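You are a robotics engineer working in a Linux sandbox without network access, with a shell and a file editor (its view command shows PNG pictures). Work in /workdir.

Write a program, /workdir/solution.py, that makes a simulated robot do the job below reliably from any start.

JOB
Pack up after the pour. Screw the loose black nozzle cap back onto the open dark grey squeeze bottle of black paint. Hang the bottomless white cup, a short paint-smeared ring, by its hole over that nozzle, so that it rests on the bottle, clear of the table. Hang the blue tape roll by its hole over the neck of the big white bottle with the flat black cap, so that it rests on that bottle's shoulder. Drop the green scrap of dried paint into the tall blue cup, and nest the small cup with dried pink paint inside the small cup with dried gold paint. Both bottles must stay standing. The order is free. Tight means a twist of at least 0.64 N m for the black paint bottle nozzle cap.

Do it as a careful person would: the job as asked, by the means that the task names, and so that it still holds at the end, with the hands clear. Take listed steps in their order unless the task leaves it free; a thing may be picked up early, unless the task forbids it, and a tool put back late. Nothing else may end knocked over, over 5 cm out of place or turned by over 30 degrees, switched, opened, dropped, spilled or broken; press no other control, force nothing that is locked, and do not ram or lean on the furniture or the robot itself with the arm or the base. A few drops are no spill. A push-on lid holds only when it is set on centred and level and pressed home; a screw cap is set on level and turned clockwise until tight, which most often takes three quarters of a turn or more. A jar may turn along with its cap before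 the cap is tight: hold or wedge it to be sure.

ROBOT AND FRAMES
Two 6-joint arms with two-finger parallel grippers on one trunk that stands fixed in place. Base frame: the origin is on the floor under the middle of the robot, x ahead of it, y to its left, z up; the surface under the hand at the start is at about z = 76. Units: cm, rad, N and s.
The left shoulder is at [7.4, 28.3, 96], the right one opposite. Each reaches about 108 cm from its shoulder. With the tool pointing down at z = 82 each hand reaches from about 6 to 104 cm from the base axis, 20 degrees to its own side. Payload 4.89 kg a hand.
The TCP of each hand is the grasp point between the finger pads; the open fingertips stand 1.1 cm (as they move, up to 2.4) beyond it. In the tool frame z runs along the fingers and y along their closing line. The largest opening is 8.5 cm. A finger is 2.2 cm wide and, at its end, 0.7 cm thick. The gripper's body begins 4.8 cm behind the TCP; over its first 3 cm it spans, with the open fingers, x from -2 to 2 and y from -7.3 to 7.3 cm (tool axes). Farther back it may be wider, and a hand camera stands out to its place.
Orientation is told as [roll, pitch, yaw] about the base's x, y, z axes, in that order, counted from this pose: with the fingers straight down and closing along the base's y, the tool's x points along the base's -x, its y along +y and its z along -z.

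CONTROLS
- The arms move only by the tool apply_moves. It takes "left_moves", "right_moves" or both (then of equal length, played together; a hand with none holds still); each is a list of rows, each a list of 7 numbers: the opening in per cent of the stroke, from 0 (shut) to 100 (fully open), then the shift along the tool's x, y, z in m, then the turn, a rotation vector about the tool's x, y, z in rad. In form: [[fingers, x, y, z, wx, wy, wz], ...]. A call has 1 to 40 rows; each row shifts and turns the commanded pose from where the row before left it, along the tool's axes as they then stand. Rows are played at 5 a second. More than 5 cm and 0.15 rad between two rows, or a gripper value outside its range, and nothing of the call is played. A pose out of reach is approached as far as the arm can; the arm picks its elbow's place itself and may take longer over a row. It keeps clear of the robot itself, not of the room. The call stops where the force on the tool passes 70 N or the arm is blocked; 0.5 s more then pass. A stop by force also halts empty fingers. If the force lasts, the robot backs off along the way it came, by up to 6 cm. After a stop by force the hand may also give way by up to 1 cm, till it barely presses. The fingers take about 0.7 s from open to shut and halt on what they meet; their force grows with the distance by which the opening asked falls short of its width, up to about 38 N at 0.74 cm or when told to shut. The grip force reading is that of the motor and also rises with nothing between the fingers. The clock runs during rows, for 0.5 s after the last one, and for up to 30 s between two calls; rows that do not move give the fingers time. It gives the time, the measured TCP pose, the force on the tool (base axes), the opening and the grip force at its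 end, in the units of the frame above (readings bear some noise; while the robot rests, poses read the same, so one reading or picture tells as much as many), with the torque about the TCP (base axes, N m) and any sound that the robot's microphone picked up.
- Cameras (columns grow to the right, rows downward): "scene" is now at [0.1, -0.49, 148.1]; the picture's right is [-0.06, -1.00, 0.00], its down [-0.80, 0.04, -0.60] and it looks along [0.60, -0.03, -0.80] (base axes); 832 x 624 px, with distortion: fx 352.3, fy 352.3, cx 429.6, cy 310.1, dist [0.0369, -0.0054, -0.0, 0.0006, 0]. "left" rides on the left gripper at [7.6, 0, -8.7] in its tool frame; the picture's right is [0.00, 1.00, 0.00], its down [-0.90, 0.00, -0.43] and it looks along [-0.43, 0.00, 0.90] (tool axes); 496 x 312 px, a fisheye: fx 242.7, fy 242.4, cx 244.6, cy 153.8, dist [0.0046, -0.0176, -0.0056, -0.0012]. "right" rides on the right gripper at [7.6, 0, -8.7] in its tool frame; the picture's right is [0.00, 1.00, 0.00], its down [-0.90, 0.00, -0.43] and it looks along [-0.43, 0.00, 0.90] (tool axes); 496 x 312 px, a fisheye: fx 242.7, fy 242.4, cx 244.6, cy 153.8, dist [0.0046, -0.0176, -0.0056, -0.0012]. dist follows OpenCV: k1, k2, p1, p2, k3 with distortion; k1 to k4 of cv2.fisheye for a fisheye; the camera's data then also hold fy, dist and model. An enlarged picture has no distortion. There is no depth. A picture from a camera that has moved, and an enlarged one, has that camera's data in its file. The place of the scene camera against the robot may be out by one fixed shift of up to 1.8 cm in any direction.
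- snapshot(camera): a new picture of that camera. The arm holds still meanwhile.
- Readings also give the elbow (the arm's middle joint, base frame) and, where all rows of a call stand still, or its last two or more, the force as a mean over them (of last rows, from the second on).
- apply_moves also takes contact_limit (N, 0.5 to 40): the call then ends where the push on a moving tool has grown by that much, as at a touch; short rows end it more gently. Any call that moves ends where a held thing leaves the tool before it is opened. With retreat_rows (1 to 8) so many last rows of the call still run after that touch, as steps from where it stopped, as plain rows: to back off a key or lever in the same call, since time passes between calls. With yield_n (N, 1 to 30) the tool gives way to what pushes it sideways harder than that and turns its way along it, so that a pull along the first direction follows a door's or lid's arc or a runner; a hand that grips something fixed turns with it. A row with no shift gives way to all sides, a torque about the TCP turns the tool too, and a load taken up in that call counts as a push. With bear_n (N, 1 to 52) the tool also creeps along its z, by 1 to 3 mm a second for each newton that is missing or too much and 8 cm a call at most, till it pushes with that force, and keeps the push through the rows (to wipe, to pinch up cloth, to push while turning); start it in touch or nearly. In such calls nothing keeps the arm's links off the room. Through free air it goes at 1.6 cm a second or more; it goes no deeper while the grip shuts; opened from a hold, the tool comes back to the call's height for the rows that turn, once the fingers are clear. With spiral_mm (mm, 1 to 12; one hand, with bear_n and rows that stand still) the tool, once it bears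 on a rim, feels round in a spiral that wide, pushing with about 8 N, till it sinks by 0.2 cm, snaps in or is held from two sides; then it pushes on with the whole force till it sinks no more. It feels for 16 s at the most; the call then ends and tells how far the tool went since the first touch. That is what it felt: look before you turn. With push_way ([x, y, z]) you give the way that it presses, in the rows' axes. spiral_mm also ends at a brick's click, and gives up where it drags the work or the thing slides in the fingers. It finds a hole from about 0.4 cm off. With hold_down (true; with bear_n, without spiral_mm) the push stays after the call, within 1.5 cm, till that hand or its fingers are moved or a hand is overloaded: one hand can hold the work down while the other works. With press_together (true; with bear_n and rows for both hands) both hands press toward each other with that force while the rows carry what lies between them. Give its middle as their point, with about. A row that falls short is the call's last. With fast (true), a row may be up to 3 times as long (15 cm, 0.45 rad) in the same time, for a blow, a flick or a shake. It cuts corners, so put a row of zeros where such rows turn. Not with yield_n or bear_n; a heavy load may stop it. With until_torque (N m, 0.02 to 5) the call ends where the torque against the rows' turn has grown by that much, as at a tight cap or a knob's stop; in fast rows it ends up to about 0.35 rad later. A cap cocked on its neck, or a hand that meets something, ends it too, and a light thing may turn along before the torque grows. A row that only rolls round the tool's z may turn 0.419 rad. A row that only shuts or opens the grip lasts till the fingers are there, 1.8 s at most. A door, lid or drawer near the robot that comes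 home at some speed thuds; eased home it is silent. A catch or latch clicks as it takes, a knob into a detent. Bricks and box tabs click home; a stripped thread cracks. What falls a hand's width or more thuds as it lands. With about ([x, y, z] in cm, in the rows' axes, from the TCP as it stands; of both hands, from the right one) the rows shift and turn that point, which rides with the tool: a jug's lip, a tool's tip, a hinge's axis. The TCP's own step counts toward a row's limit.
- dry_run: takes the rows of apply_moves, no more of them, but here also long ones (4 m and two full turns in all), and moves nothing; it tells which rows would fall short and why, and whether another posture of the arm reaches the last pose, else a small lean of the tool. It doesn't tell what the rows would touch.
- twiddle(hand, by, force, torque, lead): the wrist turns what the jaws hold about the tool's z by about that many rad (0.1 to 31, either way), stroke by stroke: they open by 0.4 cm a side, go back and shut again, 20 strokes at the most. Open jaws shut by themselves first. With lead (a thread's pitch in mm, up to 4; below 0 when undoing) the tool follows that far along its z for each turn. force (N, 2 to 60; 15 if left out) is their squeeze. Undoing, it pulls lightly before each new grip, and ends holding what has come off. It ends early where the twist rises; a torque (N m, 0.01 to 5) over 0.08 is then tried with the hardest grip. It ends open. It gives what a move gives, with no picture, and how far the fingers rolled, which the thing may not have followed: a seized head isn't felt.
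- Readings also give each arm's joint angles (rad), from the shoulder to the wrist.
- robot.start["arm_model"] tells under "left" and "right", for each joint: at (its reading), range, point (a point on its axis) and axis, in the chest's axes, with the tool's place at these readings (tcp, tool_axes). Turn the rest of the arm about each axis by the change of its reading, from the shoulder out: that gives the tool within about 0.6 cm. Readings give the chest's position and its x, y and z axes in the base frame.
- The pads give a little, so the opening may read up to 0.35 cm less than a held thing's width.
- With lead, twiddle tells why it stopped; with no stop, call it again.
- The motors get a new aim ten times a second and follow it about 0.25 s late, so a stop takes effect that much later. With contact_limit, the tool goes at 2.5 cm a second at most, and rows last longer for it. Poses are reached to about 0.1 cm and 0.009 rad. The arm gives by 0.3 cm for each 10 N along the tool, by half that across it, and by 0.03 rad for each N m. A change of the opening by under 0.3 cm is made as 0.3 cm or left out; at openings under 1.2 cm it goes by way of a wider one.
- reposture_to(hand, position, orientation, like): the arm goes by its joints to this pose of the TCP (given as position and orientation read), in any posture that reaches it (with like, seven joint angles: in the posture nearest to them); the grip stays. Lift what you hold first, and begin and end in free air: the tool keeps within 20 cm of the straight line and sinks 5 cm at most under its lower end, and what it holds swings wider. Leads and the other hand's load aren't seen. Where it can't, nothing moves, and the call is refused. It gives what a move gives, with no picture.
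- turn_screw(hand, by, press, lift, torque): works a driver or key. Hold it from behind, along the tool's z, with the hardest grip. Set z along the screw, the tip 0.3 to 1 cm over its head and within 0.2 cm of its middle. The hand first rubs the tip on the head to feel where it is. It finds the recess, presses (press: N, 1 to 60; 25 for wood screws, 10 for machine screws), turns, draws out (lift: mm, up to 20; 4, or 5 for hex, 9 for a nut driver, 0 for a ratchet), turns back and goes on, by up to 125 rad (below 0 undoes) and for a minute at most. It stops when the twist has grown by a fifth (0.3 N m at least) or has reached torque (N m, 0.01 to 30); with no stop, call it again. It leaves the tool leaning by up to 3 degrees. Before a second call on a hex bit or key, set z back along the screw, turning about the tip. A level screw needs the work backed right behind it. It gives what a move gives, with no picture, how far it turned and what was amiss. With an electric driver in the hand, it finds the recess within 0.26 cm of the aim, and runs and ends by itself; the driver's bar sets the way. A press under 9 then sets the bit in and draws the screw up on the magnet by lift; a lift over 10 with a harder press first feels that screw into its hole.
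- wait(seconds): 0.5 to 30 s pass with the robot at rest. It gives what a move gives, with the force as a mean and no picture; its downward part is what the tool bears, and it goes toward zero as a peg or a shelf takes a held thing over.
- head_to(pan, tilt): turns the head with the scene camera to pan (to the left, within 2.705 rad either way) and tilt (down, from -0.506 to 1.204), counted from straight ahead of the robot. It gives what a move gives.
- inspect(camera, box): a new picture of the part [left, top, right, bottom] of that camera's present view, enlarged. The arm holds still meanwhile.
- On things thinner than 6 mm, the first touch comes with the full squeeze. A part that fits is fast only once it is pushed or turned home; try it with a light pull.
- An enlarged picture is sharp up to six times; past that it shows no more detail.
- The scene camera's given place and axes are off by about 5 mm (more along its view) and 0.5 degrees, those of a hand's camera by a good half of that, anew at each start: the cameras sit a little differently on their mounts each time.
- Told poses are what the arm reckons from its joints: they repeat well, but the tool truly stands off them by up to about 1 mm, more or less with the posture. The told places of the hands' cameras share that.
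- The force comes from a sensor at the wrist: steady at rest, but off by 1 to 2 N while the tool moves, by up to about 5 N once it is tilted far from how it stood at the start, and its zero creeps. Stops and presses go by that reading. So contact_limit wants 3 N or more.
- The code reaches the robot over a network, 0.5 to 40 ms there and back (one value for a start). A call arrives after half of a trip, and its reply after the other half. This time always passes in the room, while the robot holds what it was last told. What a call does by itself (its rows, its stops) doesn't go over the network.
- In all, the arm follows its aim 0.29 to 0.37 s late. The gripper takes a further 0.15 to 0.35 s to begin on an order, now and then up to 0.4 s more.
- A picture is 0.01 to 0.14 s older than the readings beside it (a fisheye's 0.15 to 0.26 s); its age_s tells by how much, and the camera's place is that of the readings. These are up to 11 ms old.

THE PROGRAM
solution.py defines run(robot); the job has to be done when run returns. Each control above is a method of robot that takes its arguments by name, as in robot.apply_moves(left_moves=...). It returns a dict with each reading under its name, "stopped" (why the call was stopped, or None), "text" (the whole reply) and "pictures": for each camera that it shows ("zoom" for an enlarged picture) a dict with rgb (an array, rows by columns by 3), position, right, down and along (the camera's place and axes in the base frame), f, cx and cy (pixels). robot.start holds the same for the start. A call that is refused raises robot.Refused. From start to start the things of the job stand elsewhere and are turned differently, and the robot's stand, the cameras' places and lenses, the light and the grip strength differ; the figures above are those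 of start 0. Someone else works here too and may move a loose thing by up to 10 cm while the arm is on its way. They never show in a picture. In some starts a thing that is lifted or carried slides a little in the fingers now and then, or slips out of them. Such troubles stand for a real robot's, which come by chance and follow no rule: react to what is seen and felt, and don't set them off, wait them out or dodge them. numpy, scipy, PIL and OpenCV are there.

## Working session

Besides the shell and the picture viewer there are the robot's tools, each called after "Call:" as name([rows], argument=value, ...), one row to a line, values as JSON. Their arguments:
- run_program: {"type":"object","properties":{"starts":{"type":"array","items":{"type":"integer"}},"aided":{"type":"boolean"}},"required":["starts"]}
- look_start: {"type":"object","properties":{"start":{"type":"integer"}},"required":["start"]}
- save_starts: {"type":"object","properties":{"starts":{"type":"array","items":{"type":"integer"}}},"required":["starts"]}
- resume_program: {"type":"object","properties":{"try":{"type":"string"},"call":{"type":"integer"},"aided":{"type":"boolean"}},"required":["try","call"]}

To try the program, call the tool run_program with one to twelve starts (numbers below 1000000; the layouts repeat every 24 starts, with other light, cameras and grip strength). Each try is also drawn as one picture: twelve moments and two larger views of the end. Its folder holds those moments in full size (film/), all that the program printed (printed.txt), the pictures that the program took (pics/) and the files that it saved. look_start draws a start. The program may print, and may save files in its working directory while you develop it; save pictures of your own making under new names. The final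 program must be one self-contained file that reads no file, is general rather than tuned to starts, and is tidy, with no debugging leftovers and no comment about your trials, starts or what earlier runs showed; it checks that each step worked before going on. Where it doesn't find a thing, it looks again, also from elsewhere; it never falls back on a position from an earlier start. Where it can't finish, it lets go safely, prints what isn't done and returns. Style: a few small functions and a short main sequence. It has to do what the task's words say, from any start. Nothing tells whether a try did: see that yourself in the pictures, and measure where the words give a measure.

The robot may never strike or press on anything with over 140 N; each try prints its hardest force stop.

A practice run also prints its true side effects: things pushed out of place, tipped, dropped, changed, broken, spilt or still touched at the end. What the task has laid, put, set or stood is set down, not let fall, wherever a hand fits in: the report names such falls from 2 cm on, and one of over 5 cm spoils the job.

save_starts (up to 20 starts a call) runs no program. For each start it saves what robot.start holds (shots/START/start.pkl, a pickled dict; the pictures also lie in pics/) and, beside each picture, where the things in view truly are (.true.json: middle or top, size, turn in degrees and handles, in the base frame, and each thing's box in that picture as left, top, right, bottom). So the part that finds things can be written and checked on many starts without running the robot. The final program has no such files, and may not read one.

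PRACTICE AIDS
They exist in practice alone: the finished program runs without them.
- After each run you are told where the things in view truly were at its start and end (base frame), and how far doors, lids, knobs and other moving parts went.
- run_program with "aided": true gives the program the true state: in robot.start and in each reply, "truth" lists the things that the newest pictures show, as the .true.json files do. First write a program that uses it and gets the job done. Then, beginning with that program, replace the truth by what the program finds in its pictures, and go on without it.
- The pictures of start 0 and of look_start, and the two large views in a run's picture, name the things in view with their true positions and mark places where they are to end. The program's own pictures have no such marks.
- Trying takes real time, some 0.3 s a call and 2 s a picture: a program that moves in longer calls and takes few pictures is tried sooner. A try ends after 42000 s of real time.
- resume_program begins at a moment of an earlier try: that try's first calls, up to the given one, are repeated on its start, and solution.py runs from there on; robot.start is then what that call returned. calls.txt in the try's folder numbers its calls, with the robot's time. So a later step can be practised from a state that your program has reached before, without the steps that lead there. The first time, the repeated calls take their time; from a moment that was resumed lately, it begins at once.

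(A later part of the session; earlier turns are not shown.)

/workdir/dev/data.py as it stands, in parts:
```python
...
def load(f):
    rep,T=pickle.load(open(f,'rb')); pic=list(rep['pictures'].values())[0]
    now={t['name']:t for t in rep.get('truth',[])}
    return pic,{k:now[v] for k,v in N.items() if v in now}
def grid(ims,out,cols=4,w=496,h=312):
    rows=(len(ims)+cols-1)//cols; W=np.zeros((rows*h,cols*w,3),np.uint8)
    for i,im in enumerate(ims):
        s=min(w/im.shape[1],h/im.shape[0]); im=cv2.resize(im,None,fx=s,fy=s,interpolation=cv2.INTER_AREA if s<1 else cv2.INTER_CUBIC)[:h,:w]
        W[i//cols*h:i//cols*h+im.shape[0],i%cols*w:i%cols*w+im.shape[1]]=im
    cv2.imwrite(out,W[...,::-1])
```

View /tmp/m.png

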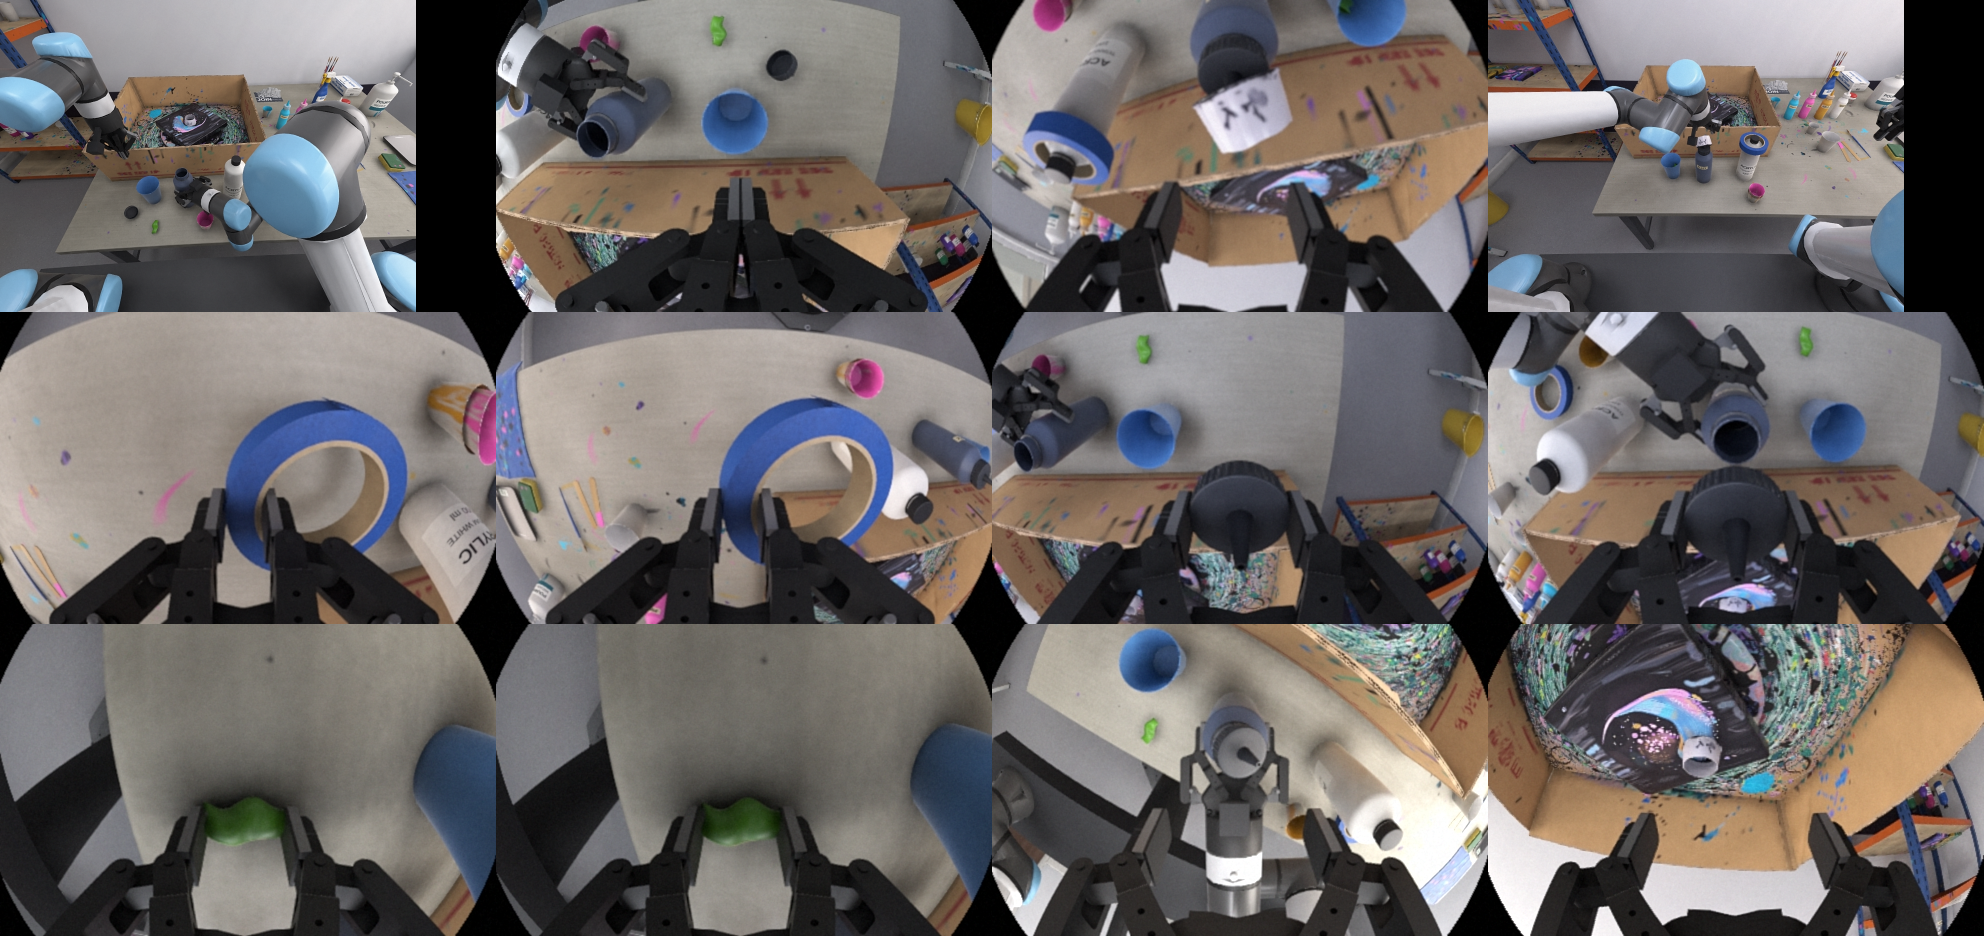

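```bash
cd /workdir; ls; ls dev runs; cat dev/lib0.py; cat dev/aided1.py
```

```text
dev
pics
runs
shots
solution.py
start0
tab.py
dev:
aided1.py
data.py
kin.py
lib0.py
mont.py
odd.py

runs:
003_start0
004_start0
005_start0
006_start0
007_start0
008_start1
009_start1
009_start2
009_start4
010_start1
010_start2
010_start3
010_start4
010_start5
010_start6
011_start10
011_start11
011_start12
011_start13
011_start14
011_start15
011_start16
011_start17
011_start23
011_start7
011_start8
011_start9
import pickle
import numpy as np, cv2
from scipy.spatial.transform import Rotation as Rot
DOWN=np.diag([-1.,1.,-1.])
def ori(roll=0,pitch=0,yaw=0): return Rot.from_euler('xyz',[roll,pitch,yaw]).as_matrix()@DOWN
def project(pic,P):
    P=np.asarray(P,float)-pic['position']
    x,y,z=P@pic['right'],P@pic['down'],P@pic['along']
    d=pic.get('dist'); 
    if pic.get('model')=='fisheye':
        r=np.hypot(x,y)+1e-9; t=np.arctan2(r,z)
        s=t*(1+d[0]*t**2+d[1]*t**4+d[2]*t**6+d[3]*t**8)/r
        u,v=x*s,y*s
    else:
        u,v=x/z,y/z
        if d is not None:
            r2=u*u+v*v; s=1+d[0]*r2+d[1]*r2**2+d[4]*r2**3
            u,v=u*s+2*d[2]*u*v+d[3]*(r2+2*u*u),v*s+d[2]*(r2+2*v*v)+2*d[3]*u*v
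    return np.stack([pic['f']*u+pic['cx'],pic.get('fy',pic['f'])*v+pic['cy']],-1)
class Bot:
    def __init__(s,robot):
        s.r=robot; s.last=robot.start; s.grip={'left':100,'right':100}; s.truth={}; s.n=0; s.take(robot.start)
    def take(s,rep):
        s.last={**s.last,**rep}
        for t in rep.get('truth',[]) or []:
            if isinstance(t,dict): s.truth[t['name']]=t
        return rep
    def pose(s,h): return np.array(s.last[h+'_position']),ori(*s.last[h+'_orientation'])
    def rows(s,h,way,grip=None,step=4.0,turn=0.14):
        p,R=s.pose(h); out=[]
        if grip is not None: s.grip[h]=grip
        for q,S in way:
            q=p if q is None else np.array(q,float); S=R if S is None else S
            w=Rot.from_matrix(R.T@S).as_rotvec()
            n=int(max(1,np.ceil(np.linalg.norm(q-p)/step),np.ceil(np.linalg.norm(w)/turn)))
            d=(q-p)/n
            for i in range(n):
                out.append([s.grip[h],*(R.T@d/100),*(w/n)]); R=R@Rot.from_rotvec(w/n).as_matrix()
            p=q
        return [[float(a) for a in r] for r in out]
    def go(s,h,q=None,S=None,grip=None,step=4.0,turn=0.14,**k):
        rows=s.rows(h,[(q,S)],grip,step,turn)
        for i in range(0,len(rows),40):
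            rep=s.take(s.r.apply_moves(**{h+'_moves':rows[i:i+40]},**k))
            if rep['stopped']: print('STOP',rep['stopped']); break
        print(h,'want',None if q is None else np.round(q,2),'at',rep[h+'_position'],rep[h+'_orientation'],'F',rep[h+'_wrist_force'],'w',rep[h+'_gripper_width'],rep[h+'_gripper_force'],'t',rep['time'])
        return rep
    def fingers(s,h,g):
        s.grip[h]=g
        rep=s.take(s.r.apply_moves(**{h+'_moves':[[g,0,0,0,0,0,0]]*2}))
        print(h,'fingers',g,'w',rep[h+'_gripper_width'],rep[h+'_gripper_force'],'F',rep[h+'_wrist_force'],rep['stopped'])
        return rep
    def save(s,rep,tag):
        s.n+=1; pickle.dump((rep,dict(s.truth)),open(f'r{s.n:03d}_{tag}.pkl','wb'))
    def snap(s,c,tag=''):
        rep=s.take(s.r.snapshot(camera=c)); s.save(rep,c+tag); return rep['pictures'][c]
    def zoom(s,c,pic,P,rad,tag=''):
        P=np.array(P,float)
        uv=project(pic,P+rad*np.array([pic['right'],-pic['right'],pic['down'],-pic['down']]))
        H,W=pic['rgb'].shape[:2]
        box=[int(max(0,uv[:,0].min())),int(max(0,uv[:,1].min())),int(min(W,uv[:,0].max())),int(min(H,uv[:,1].max()))]
        rep=s.take(s.r.inspect(camera=c,box=box)); s.save(rep,'zoom'+c+tag); return rep['pictures']['zoom']
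def aim(az,down,roll=0):
    return Rot.from_euler('z',az).as_matrix()@ori(0,-(np.pi/2-down),0)@Rot.from_euler('z',roll).as_matrix()
def tip(w): return 1.1+np.sqrt(32.5-(w/2-0.6)**2)-4.38
def pct(w): return float(np.clip(w/8.5*100,0,100))
def brief(rep,h):
    print('   ',[l for l in rep['text'].split('\n') if not l.startswith(('left','right','chest','head','time'))],rep[h+'_position'],rep[h+'_orientation'],'F',rep[h+'_wrist_force'],'T',rep[h+'_torque'],rep[h+'_gripper_width'],rep[h+'_gripper_force'],rep['time'])
N={'blk':'black paint bottle','ring':'bottomless plastic cup','tape':'masking tape','wht':'bottle of titanium white acrylic','skin':'dried paint skin','blue':'blue rinsing cup','pink':'used cup with dried pink paint','gold':'used cup with dried gold paint','cap':'black paint bottle nozzle cap'}
import pickle
import numpy as np, cv2
from scipy.spatial.transform import Rotation as Rot
DOWN=np.diag([-1.,1.,-1.])
def ori(roll=0,pitch=0,yaw=0): return Rot.from_euler('xyz',[roll,pitch,yaw]).as_matrix()@DOWN
def project(pic,P):
    P=np.asarray(P,float)-pic['position']
    x,y,z=P@pic['right'],P@pic['down'],P@pic['along']
    d=pic.get('dist'); 
    if pic.get('model')=='fisheye':
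        r=np.hypot(x,y)+1e-9; t=np.arctan2(r,z)
        s=t*(1+d[0]*t**2+d[1]*t**4+d[2]*t**6+d[3]*t**8)/r
        u,v=x*s,y*s
    else:
        u,v=x/z,y/z
        if d is not None:
            r2=u*u+v*v; s=1+d[0]*r2+d[1]*r2**2+d[4]*r2**3
            u,v=u*s+2*d[2]*u*v+d[3]*(r2+2*u*u),v*s+d[2]*(r2+2*v*v)+2*d[3]*u*v
    return np.stack([pic['f']*u+pic['cx'],pic.get('fy',pic['f'])*v+pic['cy']],-1)
class Bot:
    def __init__(s,robot):
        s.r=robot; s.last=robot.start; s.grip={'left':100,'right':100}; s.truth={}; s.n=0; s.take(robot.start)
    def take(s,rep):
        s.last={**s.last,**rep}
        for t in rep.get('truth',[]) or []:
            if isinstance(t,dict): s.truth[t['name']]=t
        return rep
    def pose(s,h): return np.array(s.last[h+'_position']),ori(*s.last[h+'_orientation'])
    def rows(s,h,way,grip=None,step=4.0,turn=0.14):
        p,R=s.pose(h); out=[]
        if grip is not None: s.grip[h]=grip
        for q,S in way:
            q=p if q is None else np.array(q,float); S=R if S is None else S
            w=Rot.from_matrix(R.T@S).as_rotvec()
            n=int(max(1,np.ceil(np.linalg.norm(q-p)/step),np.ceil(np.linalg.norm(w)/turn)))
            d=(q-p)/n
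            for i in range(n):
                out.append([s.grip[h],*(R.T@d/100),*(w/n)]); R=R@Rot.from_rotvec(w/n).as_matrix()
            p=q
        return [[float(a) for a in r] for r in out]
    def go(s,h,q=None,S=None,grip=None,step=4.0,turn=0.14,**k):
        rows=s.rows(h,[(q,S)],grip,step,turn)
        for i in range(0,len(rows),40):
            rep=s.take(s.r.apply_moves(**{h+'_moves':rows[i:i+40]},**k))
            if rep['stopped']: print('STOP',rep['stopped']); break
        print(h,'want',None if q is None else np.round(q,2),'at',rep[h+'_position'],rep[h+'_orientation'],'F',rep[h+'_wrist_force'],'w',rep[h+'_gripper_width'],rep[h+'_gripper_force'],'t',rep['time'])
        return rep
    def fingers(s,h,g):
        s.grip[h]=g
        rep=s.take(s.r.apply_moves(**{h+'_moves':[[g,0,0,0,0,0,0]]*2}))
        print(h,'fingers',g,'w',rep[h+'_gripper_width'],rep[h+'_gripper_force'],'F',rep[h+'_wrist_force'],rep['stopped'])
        return rep
    def save(s,rep,tag):
        s.n+=1; pickle.dump((rep,dict(s.truth)),open(f'r{s.n:03d}_{tag}.pkl','wb'))
    def snap(s,c,tag=''):
        rep=s.take(s.r.snapshot(camera=c)); s.save(rep,c+tag); return rep['pictures'][c]
    def zoom(s,c,pic,P,rad,tag=''):
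        P=np.array(P,float)
        uv=project(pic,P+rad*np.array([pic['right'],-pic['right'],pic['down'],-pic['down']]))
        H,W=pic['rgb'].shape[:2]
        box=[int(max(0,uv[:,0].min())),int(max(0,uv[:,1].min())),int(min(W,uv[:,0].max())),int(min(H,uv[:,1].max()))]
        rep=s.take(s.r.inspect(camera=c,box=box)); s.save(rep,'zoom'+c+tag); return rep['pictures']['zoom']
def aim(az,down,roll=0):
    return Rot.from_euler('z',az).as_matrix()@ori(0,-(np.pi/2-down),0)@Rot.from_euler('z',roll).as_matrix()
def tip(w): return 1.1+np.sqrt(32.5-(w/2-0.6)**2)-4.38
def pct(w): return float(np.clip(w/8.5*100,0,100))
def brief(rep,h):
    print('   ',[l for l in rep['text'].split('\n') if not l.startswith(('left','right','chest','head','time'))],rep[h+'_position'],rep[h+'_orientation'],'F',rep[h+'_wrist_force'],'T',rep[h+'_torque'],rep[h+'_gripper_width'],rep[h+'_gripper_force'],rep['time'])
N={'blk':'black paint bottle','ring':'bottomless plastic cup','tape':'masking tape','wht':'bottle of titanium white acrylic','skin':'dried paint skin','blue':'blue rinsing cup','pink':'used cup with dried pink paint','gold':'used cup with dried gold paint','cap':'black paint bottle nozzle cap'}
import io,contextlib,sys
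OUT=open('log.txt','w',buffering=1)
def say(*a): print(*a,file=OUT)
def run(robot):
  with contextlib.redirect_stdout(open('verbose.txt','w')):
    b=Bot(robot)
    def T(k): return np.array(b.truth[N[k]]['centre'][:2])
    def S(k): t=b.truth[N[k]]; return t['centre'],t['yaw'],t['tilt']
    def radial(h,P):
        d=P-[6,42 if h=='left' else -42]
        return np.arctan2(d[1],d[0])+np.arcsin(13.3/np.linalg.norm(d))*(1 if h=='left' else -1)
    def go(h,q,R=None,**k):
        rep=b.go(h,q,R,**k)
        if rep['stopped'] and 'as much as was asked' not in rep['stopped']: say('   STOP',rep['time'],rep['stopped'][:100],rep[h+'_position'])
        return rep
    def rel(h,k):
        p,R=b.pose(h); return np.round(R.T@(np.array(b.truth[N[k]]['centre'])-p),1),b.truth[N[k]]['tilt'],b.last[h+'_gripper_width'],b.last[h+'_gripper_force']
    def park(h):
        p,R=b.pose(h); go(h,(p[0],p[1],max(p[2],112))); go(h,(40,52 if h=='left' else -52,114),ori())
    def pick(h,k,z,R,op,shut,off=(0,0),safe=110):
        for i in range(3):
            P=T(k); p,_=b.pose(h); Rk=R()
            if k!='ring':
                if np.linalg.norm(p[:2]-P-off)>1: go(h,(p[0],p[1],safe))
                go(h,(*(P+off),safe),Rk,grip=pct(op))
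            else: go(h,(P[0]-20,P[1],108),Rk,grip=pct(op))
            b.snap(h,'_far_'+k)
            ok=True
            for dz in (10,4,0):
                if np.linalg.norm(T(k)-P)>0.7: say('  MOVED',k,'before dz',dz,P,'->',S(k),b.last['time']); ok=False; break
                go(h,(*(P+off),z+dz),**({} if dz==10 else dict(contact_limit=4,step=0.5))); b.snap(h,f'_dz{dz}_'+k)
            if ok and np.linalg.norm(T(k)-P)>0.7: say('  MOVED',k,'at grasp',P,'->',S(k),b.last['time']); ok=False
            if not ok:
                go(h,(*(P+off),z+10))
                if k=='ring': go(h,(P[0]-20,P[1],108))
                continue
            rep=b.fingers(h,pct(shut))
            if rep['stopped']: say('   STOP closing',rep['stopped'][:100])
            b.snap(h,'_shut_'+k); say('  shut',k,*rel(h,k))
            return True
    def carry(h,k,way):
        for q in way:
            rep=go(h,q); b.snap(h,'_carry_'+k); say('  carry',k,*rel(h,k),rep['time'])
            if rep['stopped'] or np.linalg.norm(rel(h,k)[0])>7:
                robot.wait(seconds=2); b.snap(h,'_lost_'+k); b.snap('scene','_lost_'+k); say('  LOST',k,S(k)); return False
        return True
    park('left'); park('right'); b.snap('scene','_first')
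    if N['cap'] not in b.truth:
        b.truth[N['cap']]={'centre':[*(T('blk')+[-1,28]),78.3],'tilt':0,'yaw':0}
    def scrap():
        h='left'
        if not pick(h,'skin',76.1+tip(4.8),lambda:ori(0,0,(np.radians(b.truth[N['skin']]['yaw'])-np.pi/2+2)%np.pi-2),6.6,4.1,safe=104): return
        P=T('skin'); Q=T('blue')
        if not carry(h,'skin',[(*P,84),(*P,96),(*Q,96)]): return
        if np.linalg.norm(T('blue')-Q)>0.7: say('  MOVED blue',Q,S('blue')); Q=T('blue'); go(h,(*Q,96))
        go(h,(*Q,88),contact_limit=4,step=0.5); b.snap(h,'_in'); b.fingers(h,pct(5.2)); go(h,(*Q,98)); b.snap(h,'_done_skin'); say('  done',S('skin'),S('blue')); return True
    def pink():
        h='right'
        if not pick(h,'pink',82.1-1.0+tip(6.1),ori,8.5,5.6): return
        P=T('pink'); Q=T('gold')
        if not carry(h,'pink',[(*P,87),(*P,93),(*Q,93)]): return
        if np.linalg.norm(T('gold')-Q)>0.7: say('  MOVED gold',Q,S('gold')); Q=T('gold'); go(h,(*Q,93))
        rep=go(h,(*Q,83),contact_limit=3,step=0.3); b.snap(h,'_in'); say('  in',rep[h+'_position'],S('pink')); b.fingers(h,pct(7.5)); go(h,(*Q,94)); b.snap(h,'_done_pink'); say('  done',S('pink'),S('gold')); return True
    def tape():
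        h='right'; off=np.array([0,-4.7])
        if not pick(h,'tape',78.5-1.3+tip(2),ori,4.5,0,off): return
        P=T('tape')+off; Q=T('wht')+off
        if not carry(h,'tape',[(*P,86),(*P,110),(*Q,110)]): return
        if np.linalg.norm(T('wht')+off-Q)>0.7: say('  MOVED wht',Q,S('wht')); Q=T('wht')+off; go(h,(*Q,110))
        rep=go(h,(*Q,99),contact_limit=3,step=0.3); b.snap(h,'_in'); say('  in',rep[h+'_position'],S('tape')); b.fingers(h,pct(2.5)); go(h,(*Q,112)); b.snap(h,'_done_tape'); say('  done',S('tape'),S('wht')); return True
    def cap():
        h='right'
        for i in range(2):
            B=T('blk'); az=radial(h,B); R=aim(az,np.radians(25)); G=np.array([*B,88.5])-0.7*np.array([np.cos(az),np.sin(az),0])
            go(h,G-9*R[:,2]+[0,0,22],R,grip=100); b.snap(h,'_above_blk'); go(h,G-9*R[:,2],R); b.snap(h,'_side_blk')
            if np.linalg.norm(T('blk')-B)<0.7: break
            say('  MOVED blk',B,S('blk'))
        go(h,G,R,step=0.5,contact_limit=5); b.snap(h,'_around_blk'); b.fingers(h,pct(6.7))
        h='left'; done=False
        for i in range(2):
            if b.truth[N['cap']]['tilt']>20: break
            e=np.random.default_rng().normal(0,0.13,4); say('  errors',e.round(2))
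            if not pick(h,'cap',76.2+tip(5.1),ori,7.2,0,off=np.array([e[0],0])): break
            P=T('cap')
            if not carry(h,'cap',[(*P,84),(*P,109),(*B,109)]): continue
            A=B+e[1:3]+(b.pose(h)[0][:2]-T('cap')); go(h,(*A,102))
            rep=go(h,(*A,96),step=0.3,contact_limit=5); b.snap(h,'_in'); say('  in',rep[h+'_position'],S('cap'))
            rep=b.take(robot.apply_moves(left_moves=[[0,0,0,0,0,0,0]]*5,bear_n=10,spiral_mm=5)); b.snap(h,'_spiral'); say('  spiral',[l for l in rep['text'].split('\n') if not l.startswith(('left','right','chest','head'))],rep[h+'_position'],rep[h+'_wrist_force'],S('cap'),S('blk'))
            rep=b.take(robot.twiddle(hand='left',by=12,force=20,torque=0.8,lead=3)); say('  ',[l for l in rep['text'].split('\n') if not l.startswith(('left','right','chest','head','time'))])
            b.fingers(h,pct(7.5)); go(h,(*B,110)); b.snap(h,'_done_cap'); say('  done',S('cap'),S('blk')); done=True; break
        park('left'); b.fingers('right',100); go('right',G-9*R[:,2],R); go('right',G-9*R[:,2]+[0,0,22],R)
        return True
    def ring():
        P=T('ring'); h='left' if P[1]>=0 else 'right'; R=aim(radial(h,P),np.radians(60))
        if not pick(h,'ring',84.9+0.6+2.15,lambda:R,8.5,5.6): return
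        P=T('ring'); Q=T('blk')
        if not carry(h,'ring',[(*P,95),(P[0]-20,P[1],107),(*Q,107)]): return
        if np.linalg.norm(T('blk')-Q)>0.7: say('  MOVED blk',Q,S('blk')); Q=T('blk'); go(h,(*Q,107))
        rep=go(h,(*Q,95.5),contact_limit=3,step=0.3); b.snap(h,'_in'); say('  in',rep[h+'_position'],S('ring')); b.fingers(h,100); go(h,(*Q,110)); b.snap(h,'_done_ring'); say('  done',S('ring'),S('blk')); return True
    for f,k in ((cap,'cap'),(scrap,'skin'),(pink,'pink'),(tape,'tape'),(ring,'ring')):
        for i in range(2):
            say(f.__name__)
            ok=f()
            if k=='ring':
                for h in ('left','right'):
                    p,_=b.pose(h)
                    if p[0]>70: go(h,(p[0],p[1],max(p[2],97))); go(h,(p[0]-20,p[1],108))
            for h in ('left','right'):
                if abs(b.pose(h)[0][1])<51: park(h)
            b.snap('scene','_after_'+k)
            if ok or (b.truth[N[k]]['tilt']>20 and k not in('skin','tape')): break
```

```bash
cd /workdir; cat dev/data.py dev/mont.py dev/kin.py; ls runs/011_start7 | head -100; cat shots/0/pics/*scene*.true.json | head -120
```

```text
import pickle,glob,sys,numpy as np,cv2
sys.path.insert(0,'/workdir/dev')
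from lib0 import N,ori,project
def load(f):
    rep,T=pickle.load(open(f,'rb')); pic=list(rep['pictures'].values())[0]
    now={t['name']:t for t in rep.get('truth',[])}
    return pic,{k:now[v] for k,v in N.items() if v in now}
def grid(ims,out,cols=4,w=496,h=312):
    rows=(len(ims)+cols-1)//cols; W=np.zeros((rows*h,cols*w,3),np.uint8)
    for i,im in enumerate(ims):
        s=min(w/im.shape[1],h/im.shape[0]); im=cv2.resize(im,None,fx=s,fy=s,interpolation=cv2.INTER_AREA if s<1 else cv2.INTER_CUBIC)[:h,:w]
        W[i//cols*h:i//cols*h+im.shape[0],i%cols*w:i%cols*w+im.shape[1]]=im
    cv2.imwrite(out,W[...,::-1])
import sys
from PIL import Image, ImageDraw
def mont(files,out,cols=4,w=480,h=360):
    rows=(len(files)+cols-1)//cols
    W=Image.new('RGB',(cols*w,rows*h))
    for i,f in enumerate(files):
        im=Image.open(f).convert('RGB'); s=min(w/im.width,h/im.height); im=im.resize((int(im.width*s),int(im.height*s)),Image.LANCZOS)
        ImageDraw.Draw(im).text((2,2),'/'.join(f.split('/')[-3:])[-40:],fill=(255,255,0))
        W.paste(im,((i%cols)*w,(i//cols)*h))
    W.save(out)
if __name__=='__main__':
    mont(sys.argv[5:],sys.argv[1],int(sys.argv[2]),int(sys.argv[3]),int(sys.argv[4]))
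import pickle,numpy as np
from scipy.spatial.transform import Rotation as Rot
from scipy.optimize import least_squares
import sys; sys.path.insert(0,'/workdir/dev')
from lib0 import *
M=pickle.load(open('/workdir/shots/0/start.pkl','rb'))['arm_model']
def fk(h,q):
    m=M[h]; R=np.eye(3); t=np.zeros(3); pts=[]
    for i in range(7):
        p=np.array(m['point'][i]); pts.append(R@p+t)
        S=Rot.from_rotvec(np.array(m['axis'][i])*(q[i]-m['at'][i])).as_matrix()
        t=t+R@(p-S@p); R=R@S
    o=np.array([0,0,96.])
    return R@m['tcp']+t+o, R@np.array(m['tool_axes']).T, np.array(pts)+o
def ik(h,p,R,q0=None):
    m=M[h]; rg=np.array(m['range']); rg[2]=[-1e-6,1e-6]
    q0=np.clip(np.array(m['at'] if q0 is None else q0),rg[:,0]+1e-7,rg[:,1]-1e-7)
    def res(q):
        a,S,_=fk(h,q); return np.r_[a-p,30*Rot.from_matrix(S.T@R).as_rotvec()]
    r=least_squares(res,q0,bounds=(rg[:,0],rg[:,1]))
    return r.x,np.linalg.norm(r.fun)
if __name__=='__main__':
    for h,P in [('left',(85,10)),('left',(95,0)),('left',(100,15)),('right',(95,-5)),('left',(108,10))]:
        d=np.array(P)-[6,42 if h=='left' else -42]
        az=np.arctan2(d[1],d[0])+np.arcsin(13.3/np.linalg.norm(d))*(1 if h=='left' else -1)
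        for tilt in (0,15,25,30,35,45):
            out=[]
            for z in (87.5,95,100,104):
                q,e=ik(h,np.array([*P,z]),aim(az,np.radians(90-tilt))); _,_,pts=fk(h,q)
                out.append(f'z{z} e{e:.1f} q3 {q[3]:.2f}'+(f' elbow {pts[3].round(0)} w1 {pts[4].round(0)}' if z==87.5 else ''))
            print(h,P,tilt,' | '.join(out))
calls.txt
film
film.png
log.txt
pics
printed.txt
r001_scene_first.pkl
r002_right_above_blk.pkl
r003_right_side_blk.pkl
r004_right_around_blk.pkl
r005_left_far_cap.pkl
r006_left_dz10_cap.pkl
r007_left_dz4_cap.pkl
r008_left_dz0_cap.pkl
r009_left_shut_cap.pkl
r010_left_carry_cap.pkl
r011_left_carry_cap.pkl
r012_left_carry_cap.pkl
r013_left_in.pkl
r014_left_spiral.pkl
r015_left_done_cap.pkl
r016_scene_after_cap.pkl
r017_left_far_skin.pkl
r018_left_dz10_skin.pkl
r019_left_dz4_skin.pkl
r020_left_dz0_skin.pkl
r021_left_shut_skin.pkl
r022_left_carry_skin.pkl
r023_left_lost_skin.pkl
r024_scene_lost_skin.pkl
r025_scene_after_skin.pkl
r026_left_far_skin.pkl
r027_left_dz10_skin.pkl
r028_left_dz4_skin.pkl
r029_left_dz0_skin.pkl
r030_left_shut_skin.pkl
r031_left_carry_skin.pkl
r032_left_lost_skin.pkl
r033_scene_lost_skin.pkl
r034_scene_after_skin.pkl
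r035_right_far_pink.pkl
r036_right_dz10_pink.pkl
r037_right_dz4_pink.pkl
r038_right_far_pink.pkl
r039_right_dz10_pink.pkl
r040_right_dz4_pink.pkl
r041_right_dz0_pink.pkl
r042_right_shut_pink.pkl
r043_right_carry_pink.pkl
r044_right_carry_pink.pkl
r045_right_carry_pink.pkl
r046_right_in.pkl
r047_right_done_pink.pkl
r048_scene_after_pink.pkl
r049_right_far_tape.pkl
r050_right_dz10_tape.pkl
r051_right_dz4_tape.pkl
r052_right_dz0_tape.pkl
r053_right_shut_tape.pkl
r054_right_carry_tape.pkl
r055_right_carry_tape.pkl
r056_right_carry_tape.pkl
r057_right_in.pkl
r058_right_done_tape.pkl
r059_scene_after_tape.pkl
r060_left_far_ring.pkl
r061_left_dz10_ring.pkl
r062_left_dz4_ring.pkl
r063_left_dz0_ring.pkl
r064_left_shut_ring.pkl
r065_left_carry_ring.pkl
r066_left_carry_ring.pkl
r067_left_carry_ring.pkl
r068_left_in.pkl
r069_left_done_ring.pkl
r070_scene_after_ring.pkl
solution.py
verbose.txt
{"time_s": 0.0, "things": [{"name": "black paint bottle", "centre": [40.0, 10.0, 86.4], "size": [7.5, 7.5, 20.8], "yaw": -90.0, "tilt": 0, "foot_top_z": [76.0, 96.8], "box": [346, 296, 392, 374]}, {"name": "bottomless plastic cup", "centre": [85.0, 10.0, 86.8], "size": [6.7, 6.7, 3.9], "yaw": -90.0, "tilt": 0, "foot_top_z": [84.9, 88.8], "box": [366, 189, 390, 214]}, {"name": "masking tape", "centre": [35.0, -27.0, 77.2], "size": [11.2, 11.2, 2.5], "yaw": -90.0, "tilt": 0, "foot_top_z": [76.0, 78.5], "box": [514, 345, 569, 397]}, {"name": "bottle of titanium white acrylic", "centre": [42.0, -10.0, 88.4], "size": [8.0, 8.0, 24.8], "yaw": -90.0, "tilt": 0, "foot_top_z": [76.0, 100.8], "box": [444, 277, 490, 362]}, {"name": "dried paint skin", "centre": [28.9, 21.9, 76.6], "size": [5.0, 3.1, 1.3], "yaw": 0.0, "tilt": 0, "foot_top_z": [76.0, 77.3], "box": [309, 395, 321, 421]}, {"name": "blue rinsing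 cup", "centre": [42.0, 25.0, 81.5], "size": [8.9, 8.7, 11.0], "yaw": -90.0, "tilt": 0, "foot_top_z": [76.0, 87.0], "box": [276, 313, 325, 367]}, {"name": "used cup with dried pink paint", "centre": [29.0, 2.0, 79.0], "size": [6.3, 6.1, 6.1], "yaw": -90.0, "tilt": 0, "foot_top_z": [76.0, 82.1], "box": [394, 377, 426, 414]}, {"name": "used cup with dried gold paint", "centre": [29.0, -12.0, 79.0], "size": [6.3, 6.1, 6.1], "yaw": -90.0, "tilt": 0, "foot_top_z": [76.0, 82.1], "box": [464, 374, 496, 410]}, {"name": "titanium white acrylic cap", "centre": [42.0, -10.0, 100.3], "size": [3.4, 3.4, 1.6], "yaw": -90.0, "tilt": 0, "foot_top_z": [99.5, 101.1], "box": [461, 270, 480, 289]}, {"name": "black paint bottle nozzle cap", "centre": [39.0, 38.0, 78.3], "size": [5.1, 5.1, 4.6], "yaw": -90.0, "tilt": 0, "foot_top_z": [76.0, 80.6], "box": [236, 357, 263, 381]}]}
```

View /workdir/start0/pics/000_scene.png

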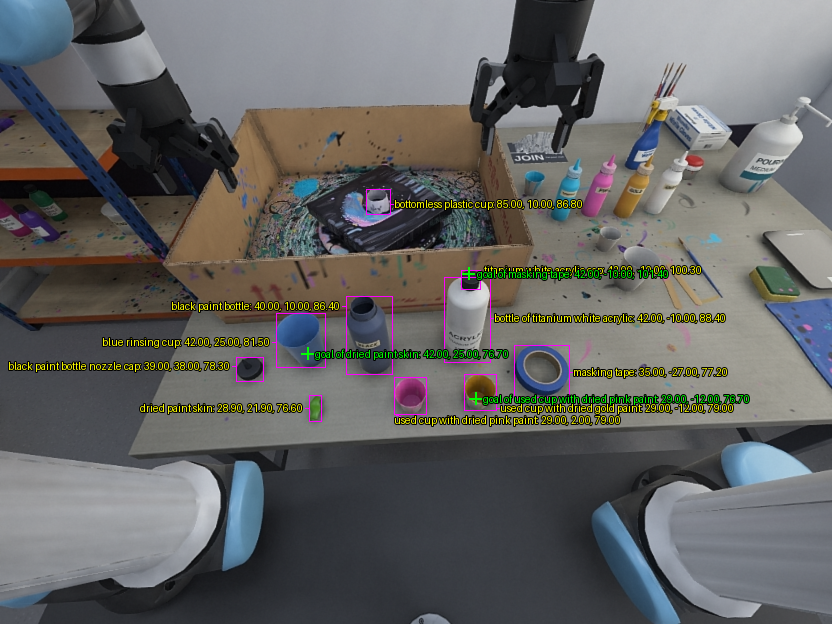

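```bash
cd /workdir; cat > /tmp/v.py <<'E'
import sys,glob; sys.path.insert(0,'dev')
from data import *
fs=[]
for k in ('cap','skin','pink','tape','ring'):
    for t in ('_dz10_','_dz4_','_dz0_','_shut_'):
        f=sorted(glob.glob(f'runs/011_start9/r*{t}{k}.pkl')); fs.append(f[-1])
grid([load(f)[0]['rgb'] for f in fs],'/tmp/a.png',4)
E
python /tmp/v.py; ls runs/004_start0 runs/005_start0 runs/008_start1 | head -120
```

```text
runs/004_start0:
calls.txt
film
film.png
pics
printed.txt
r001_scene.pkl
r002_zoomscene.pkl
r003_zoomscene.pkl
r004_zoomscene.pkl
r005_zoomscene.pkl
r006_zoomscene.pkl
r007_zoomscene.pkl
r008_zoomscene.pkl
r009_zoomscene.pkl
r010_zoomscene.pkl
r011_zoomscene.pkl
r012_left.pkl
r013_zoomleft.pkl
r014_left.pkl
r015_zoomleft.pkl
r016_scene.pkl
solution.py

runs/005_start0:
calls.txt
film
film.png
pics
printed.txt
r001_right.pkl
r002_zoomrightwhite.pkl
r003_scene.pkl
r004_left.pkl
r005_zoomleftblack.pkl
r006_left.pkl
r007_zoomleftgrip_open.pkl
r008_left.pkl
r009_zoomleftgrip_20.pkl
r010_left.pkl
r011_zoomleftgrip_side.pkl
solution.py

runs/008_start1:
calls.txt
film
film.png
pics
printed.txt
r001_left.pkl
r002_zoomleft.pkl
r003_left.pkl
r004_zoomleft.pkl
r005_left.pkl
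r006_zoomleft.pkl
r007_left.pkl
r008_zoomleft.pkl
r009_left.pkl
r010_zoomleft.pkl
r011_left.pkl
r012_zoomleft.pkl
r013_left.pkl
r014_zoomleft.pkl
r015_left.pkl
r016_zoomleft.pkl
r017_left.pkl
r018_zoomleft.pkl
r019_left.pkl
r020_zoomleft.pkl
solution.py
```

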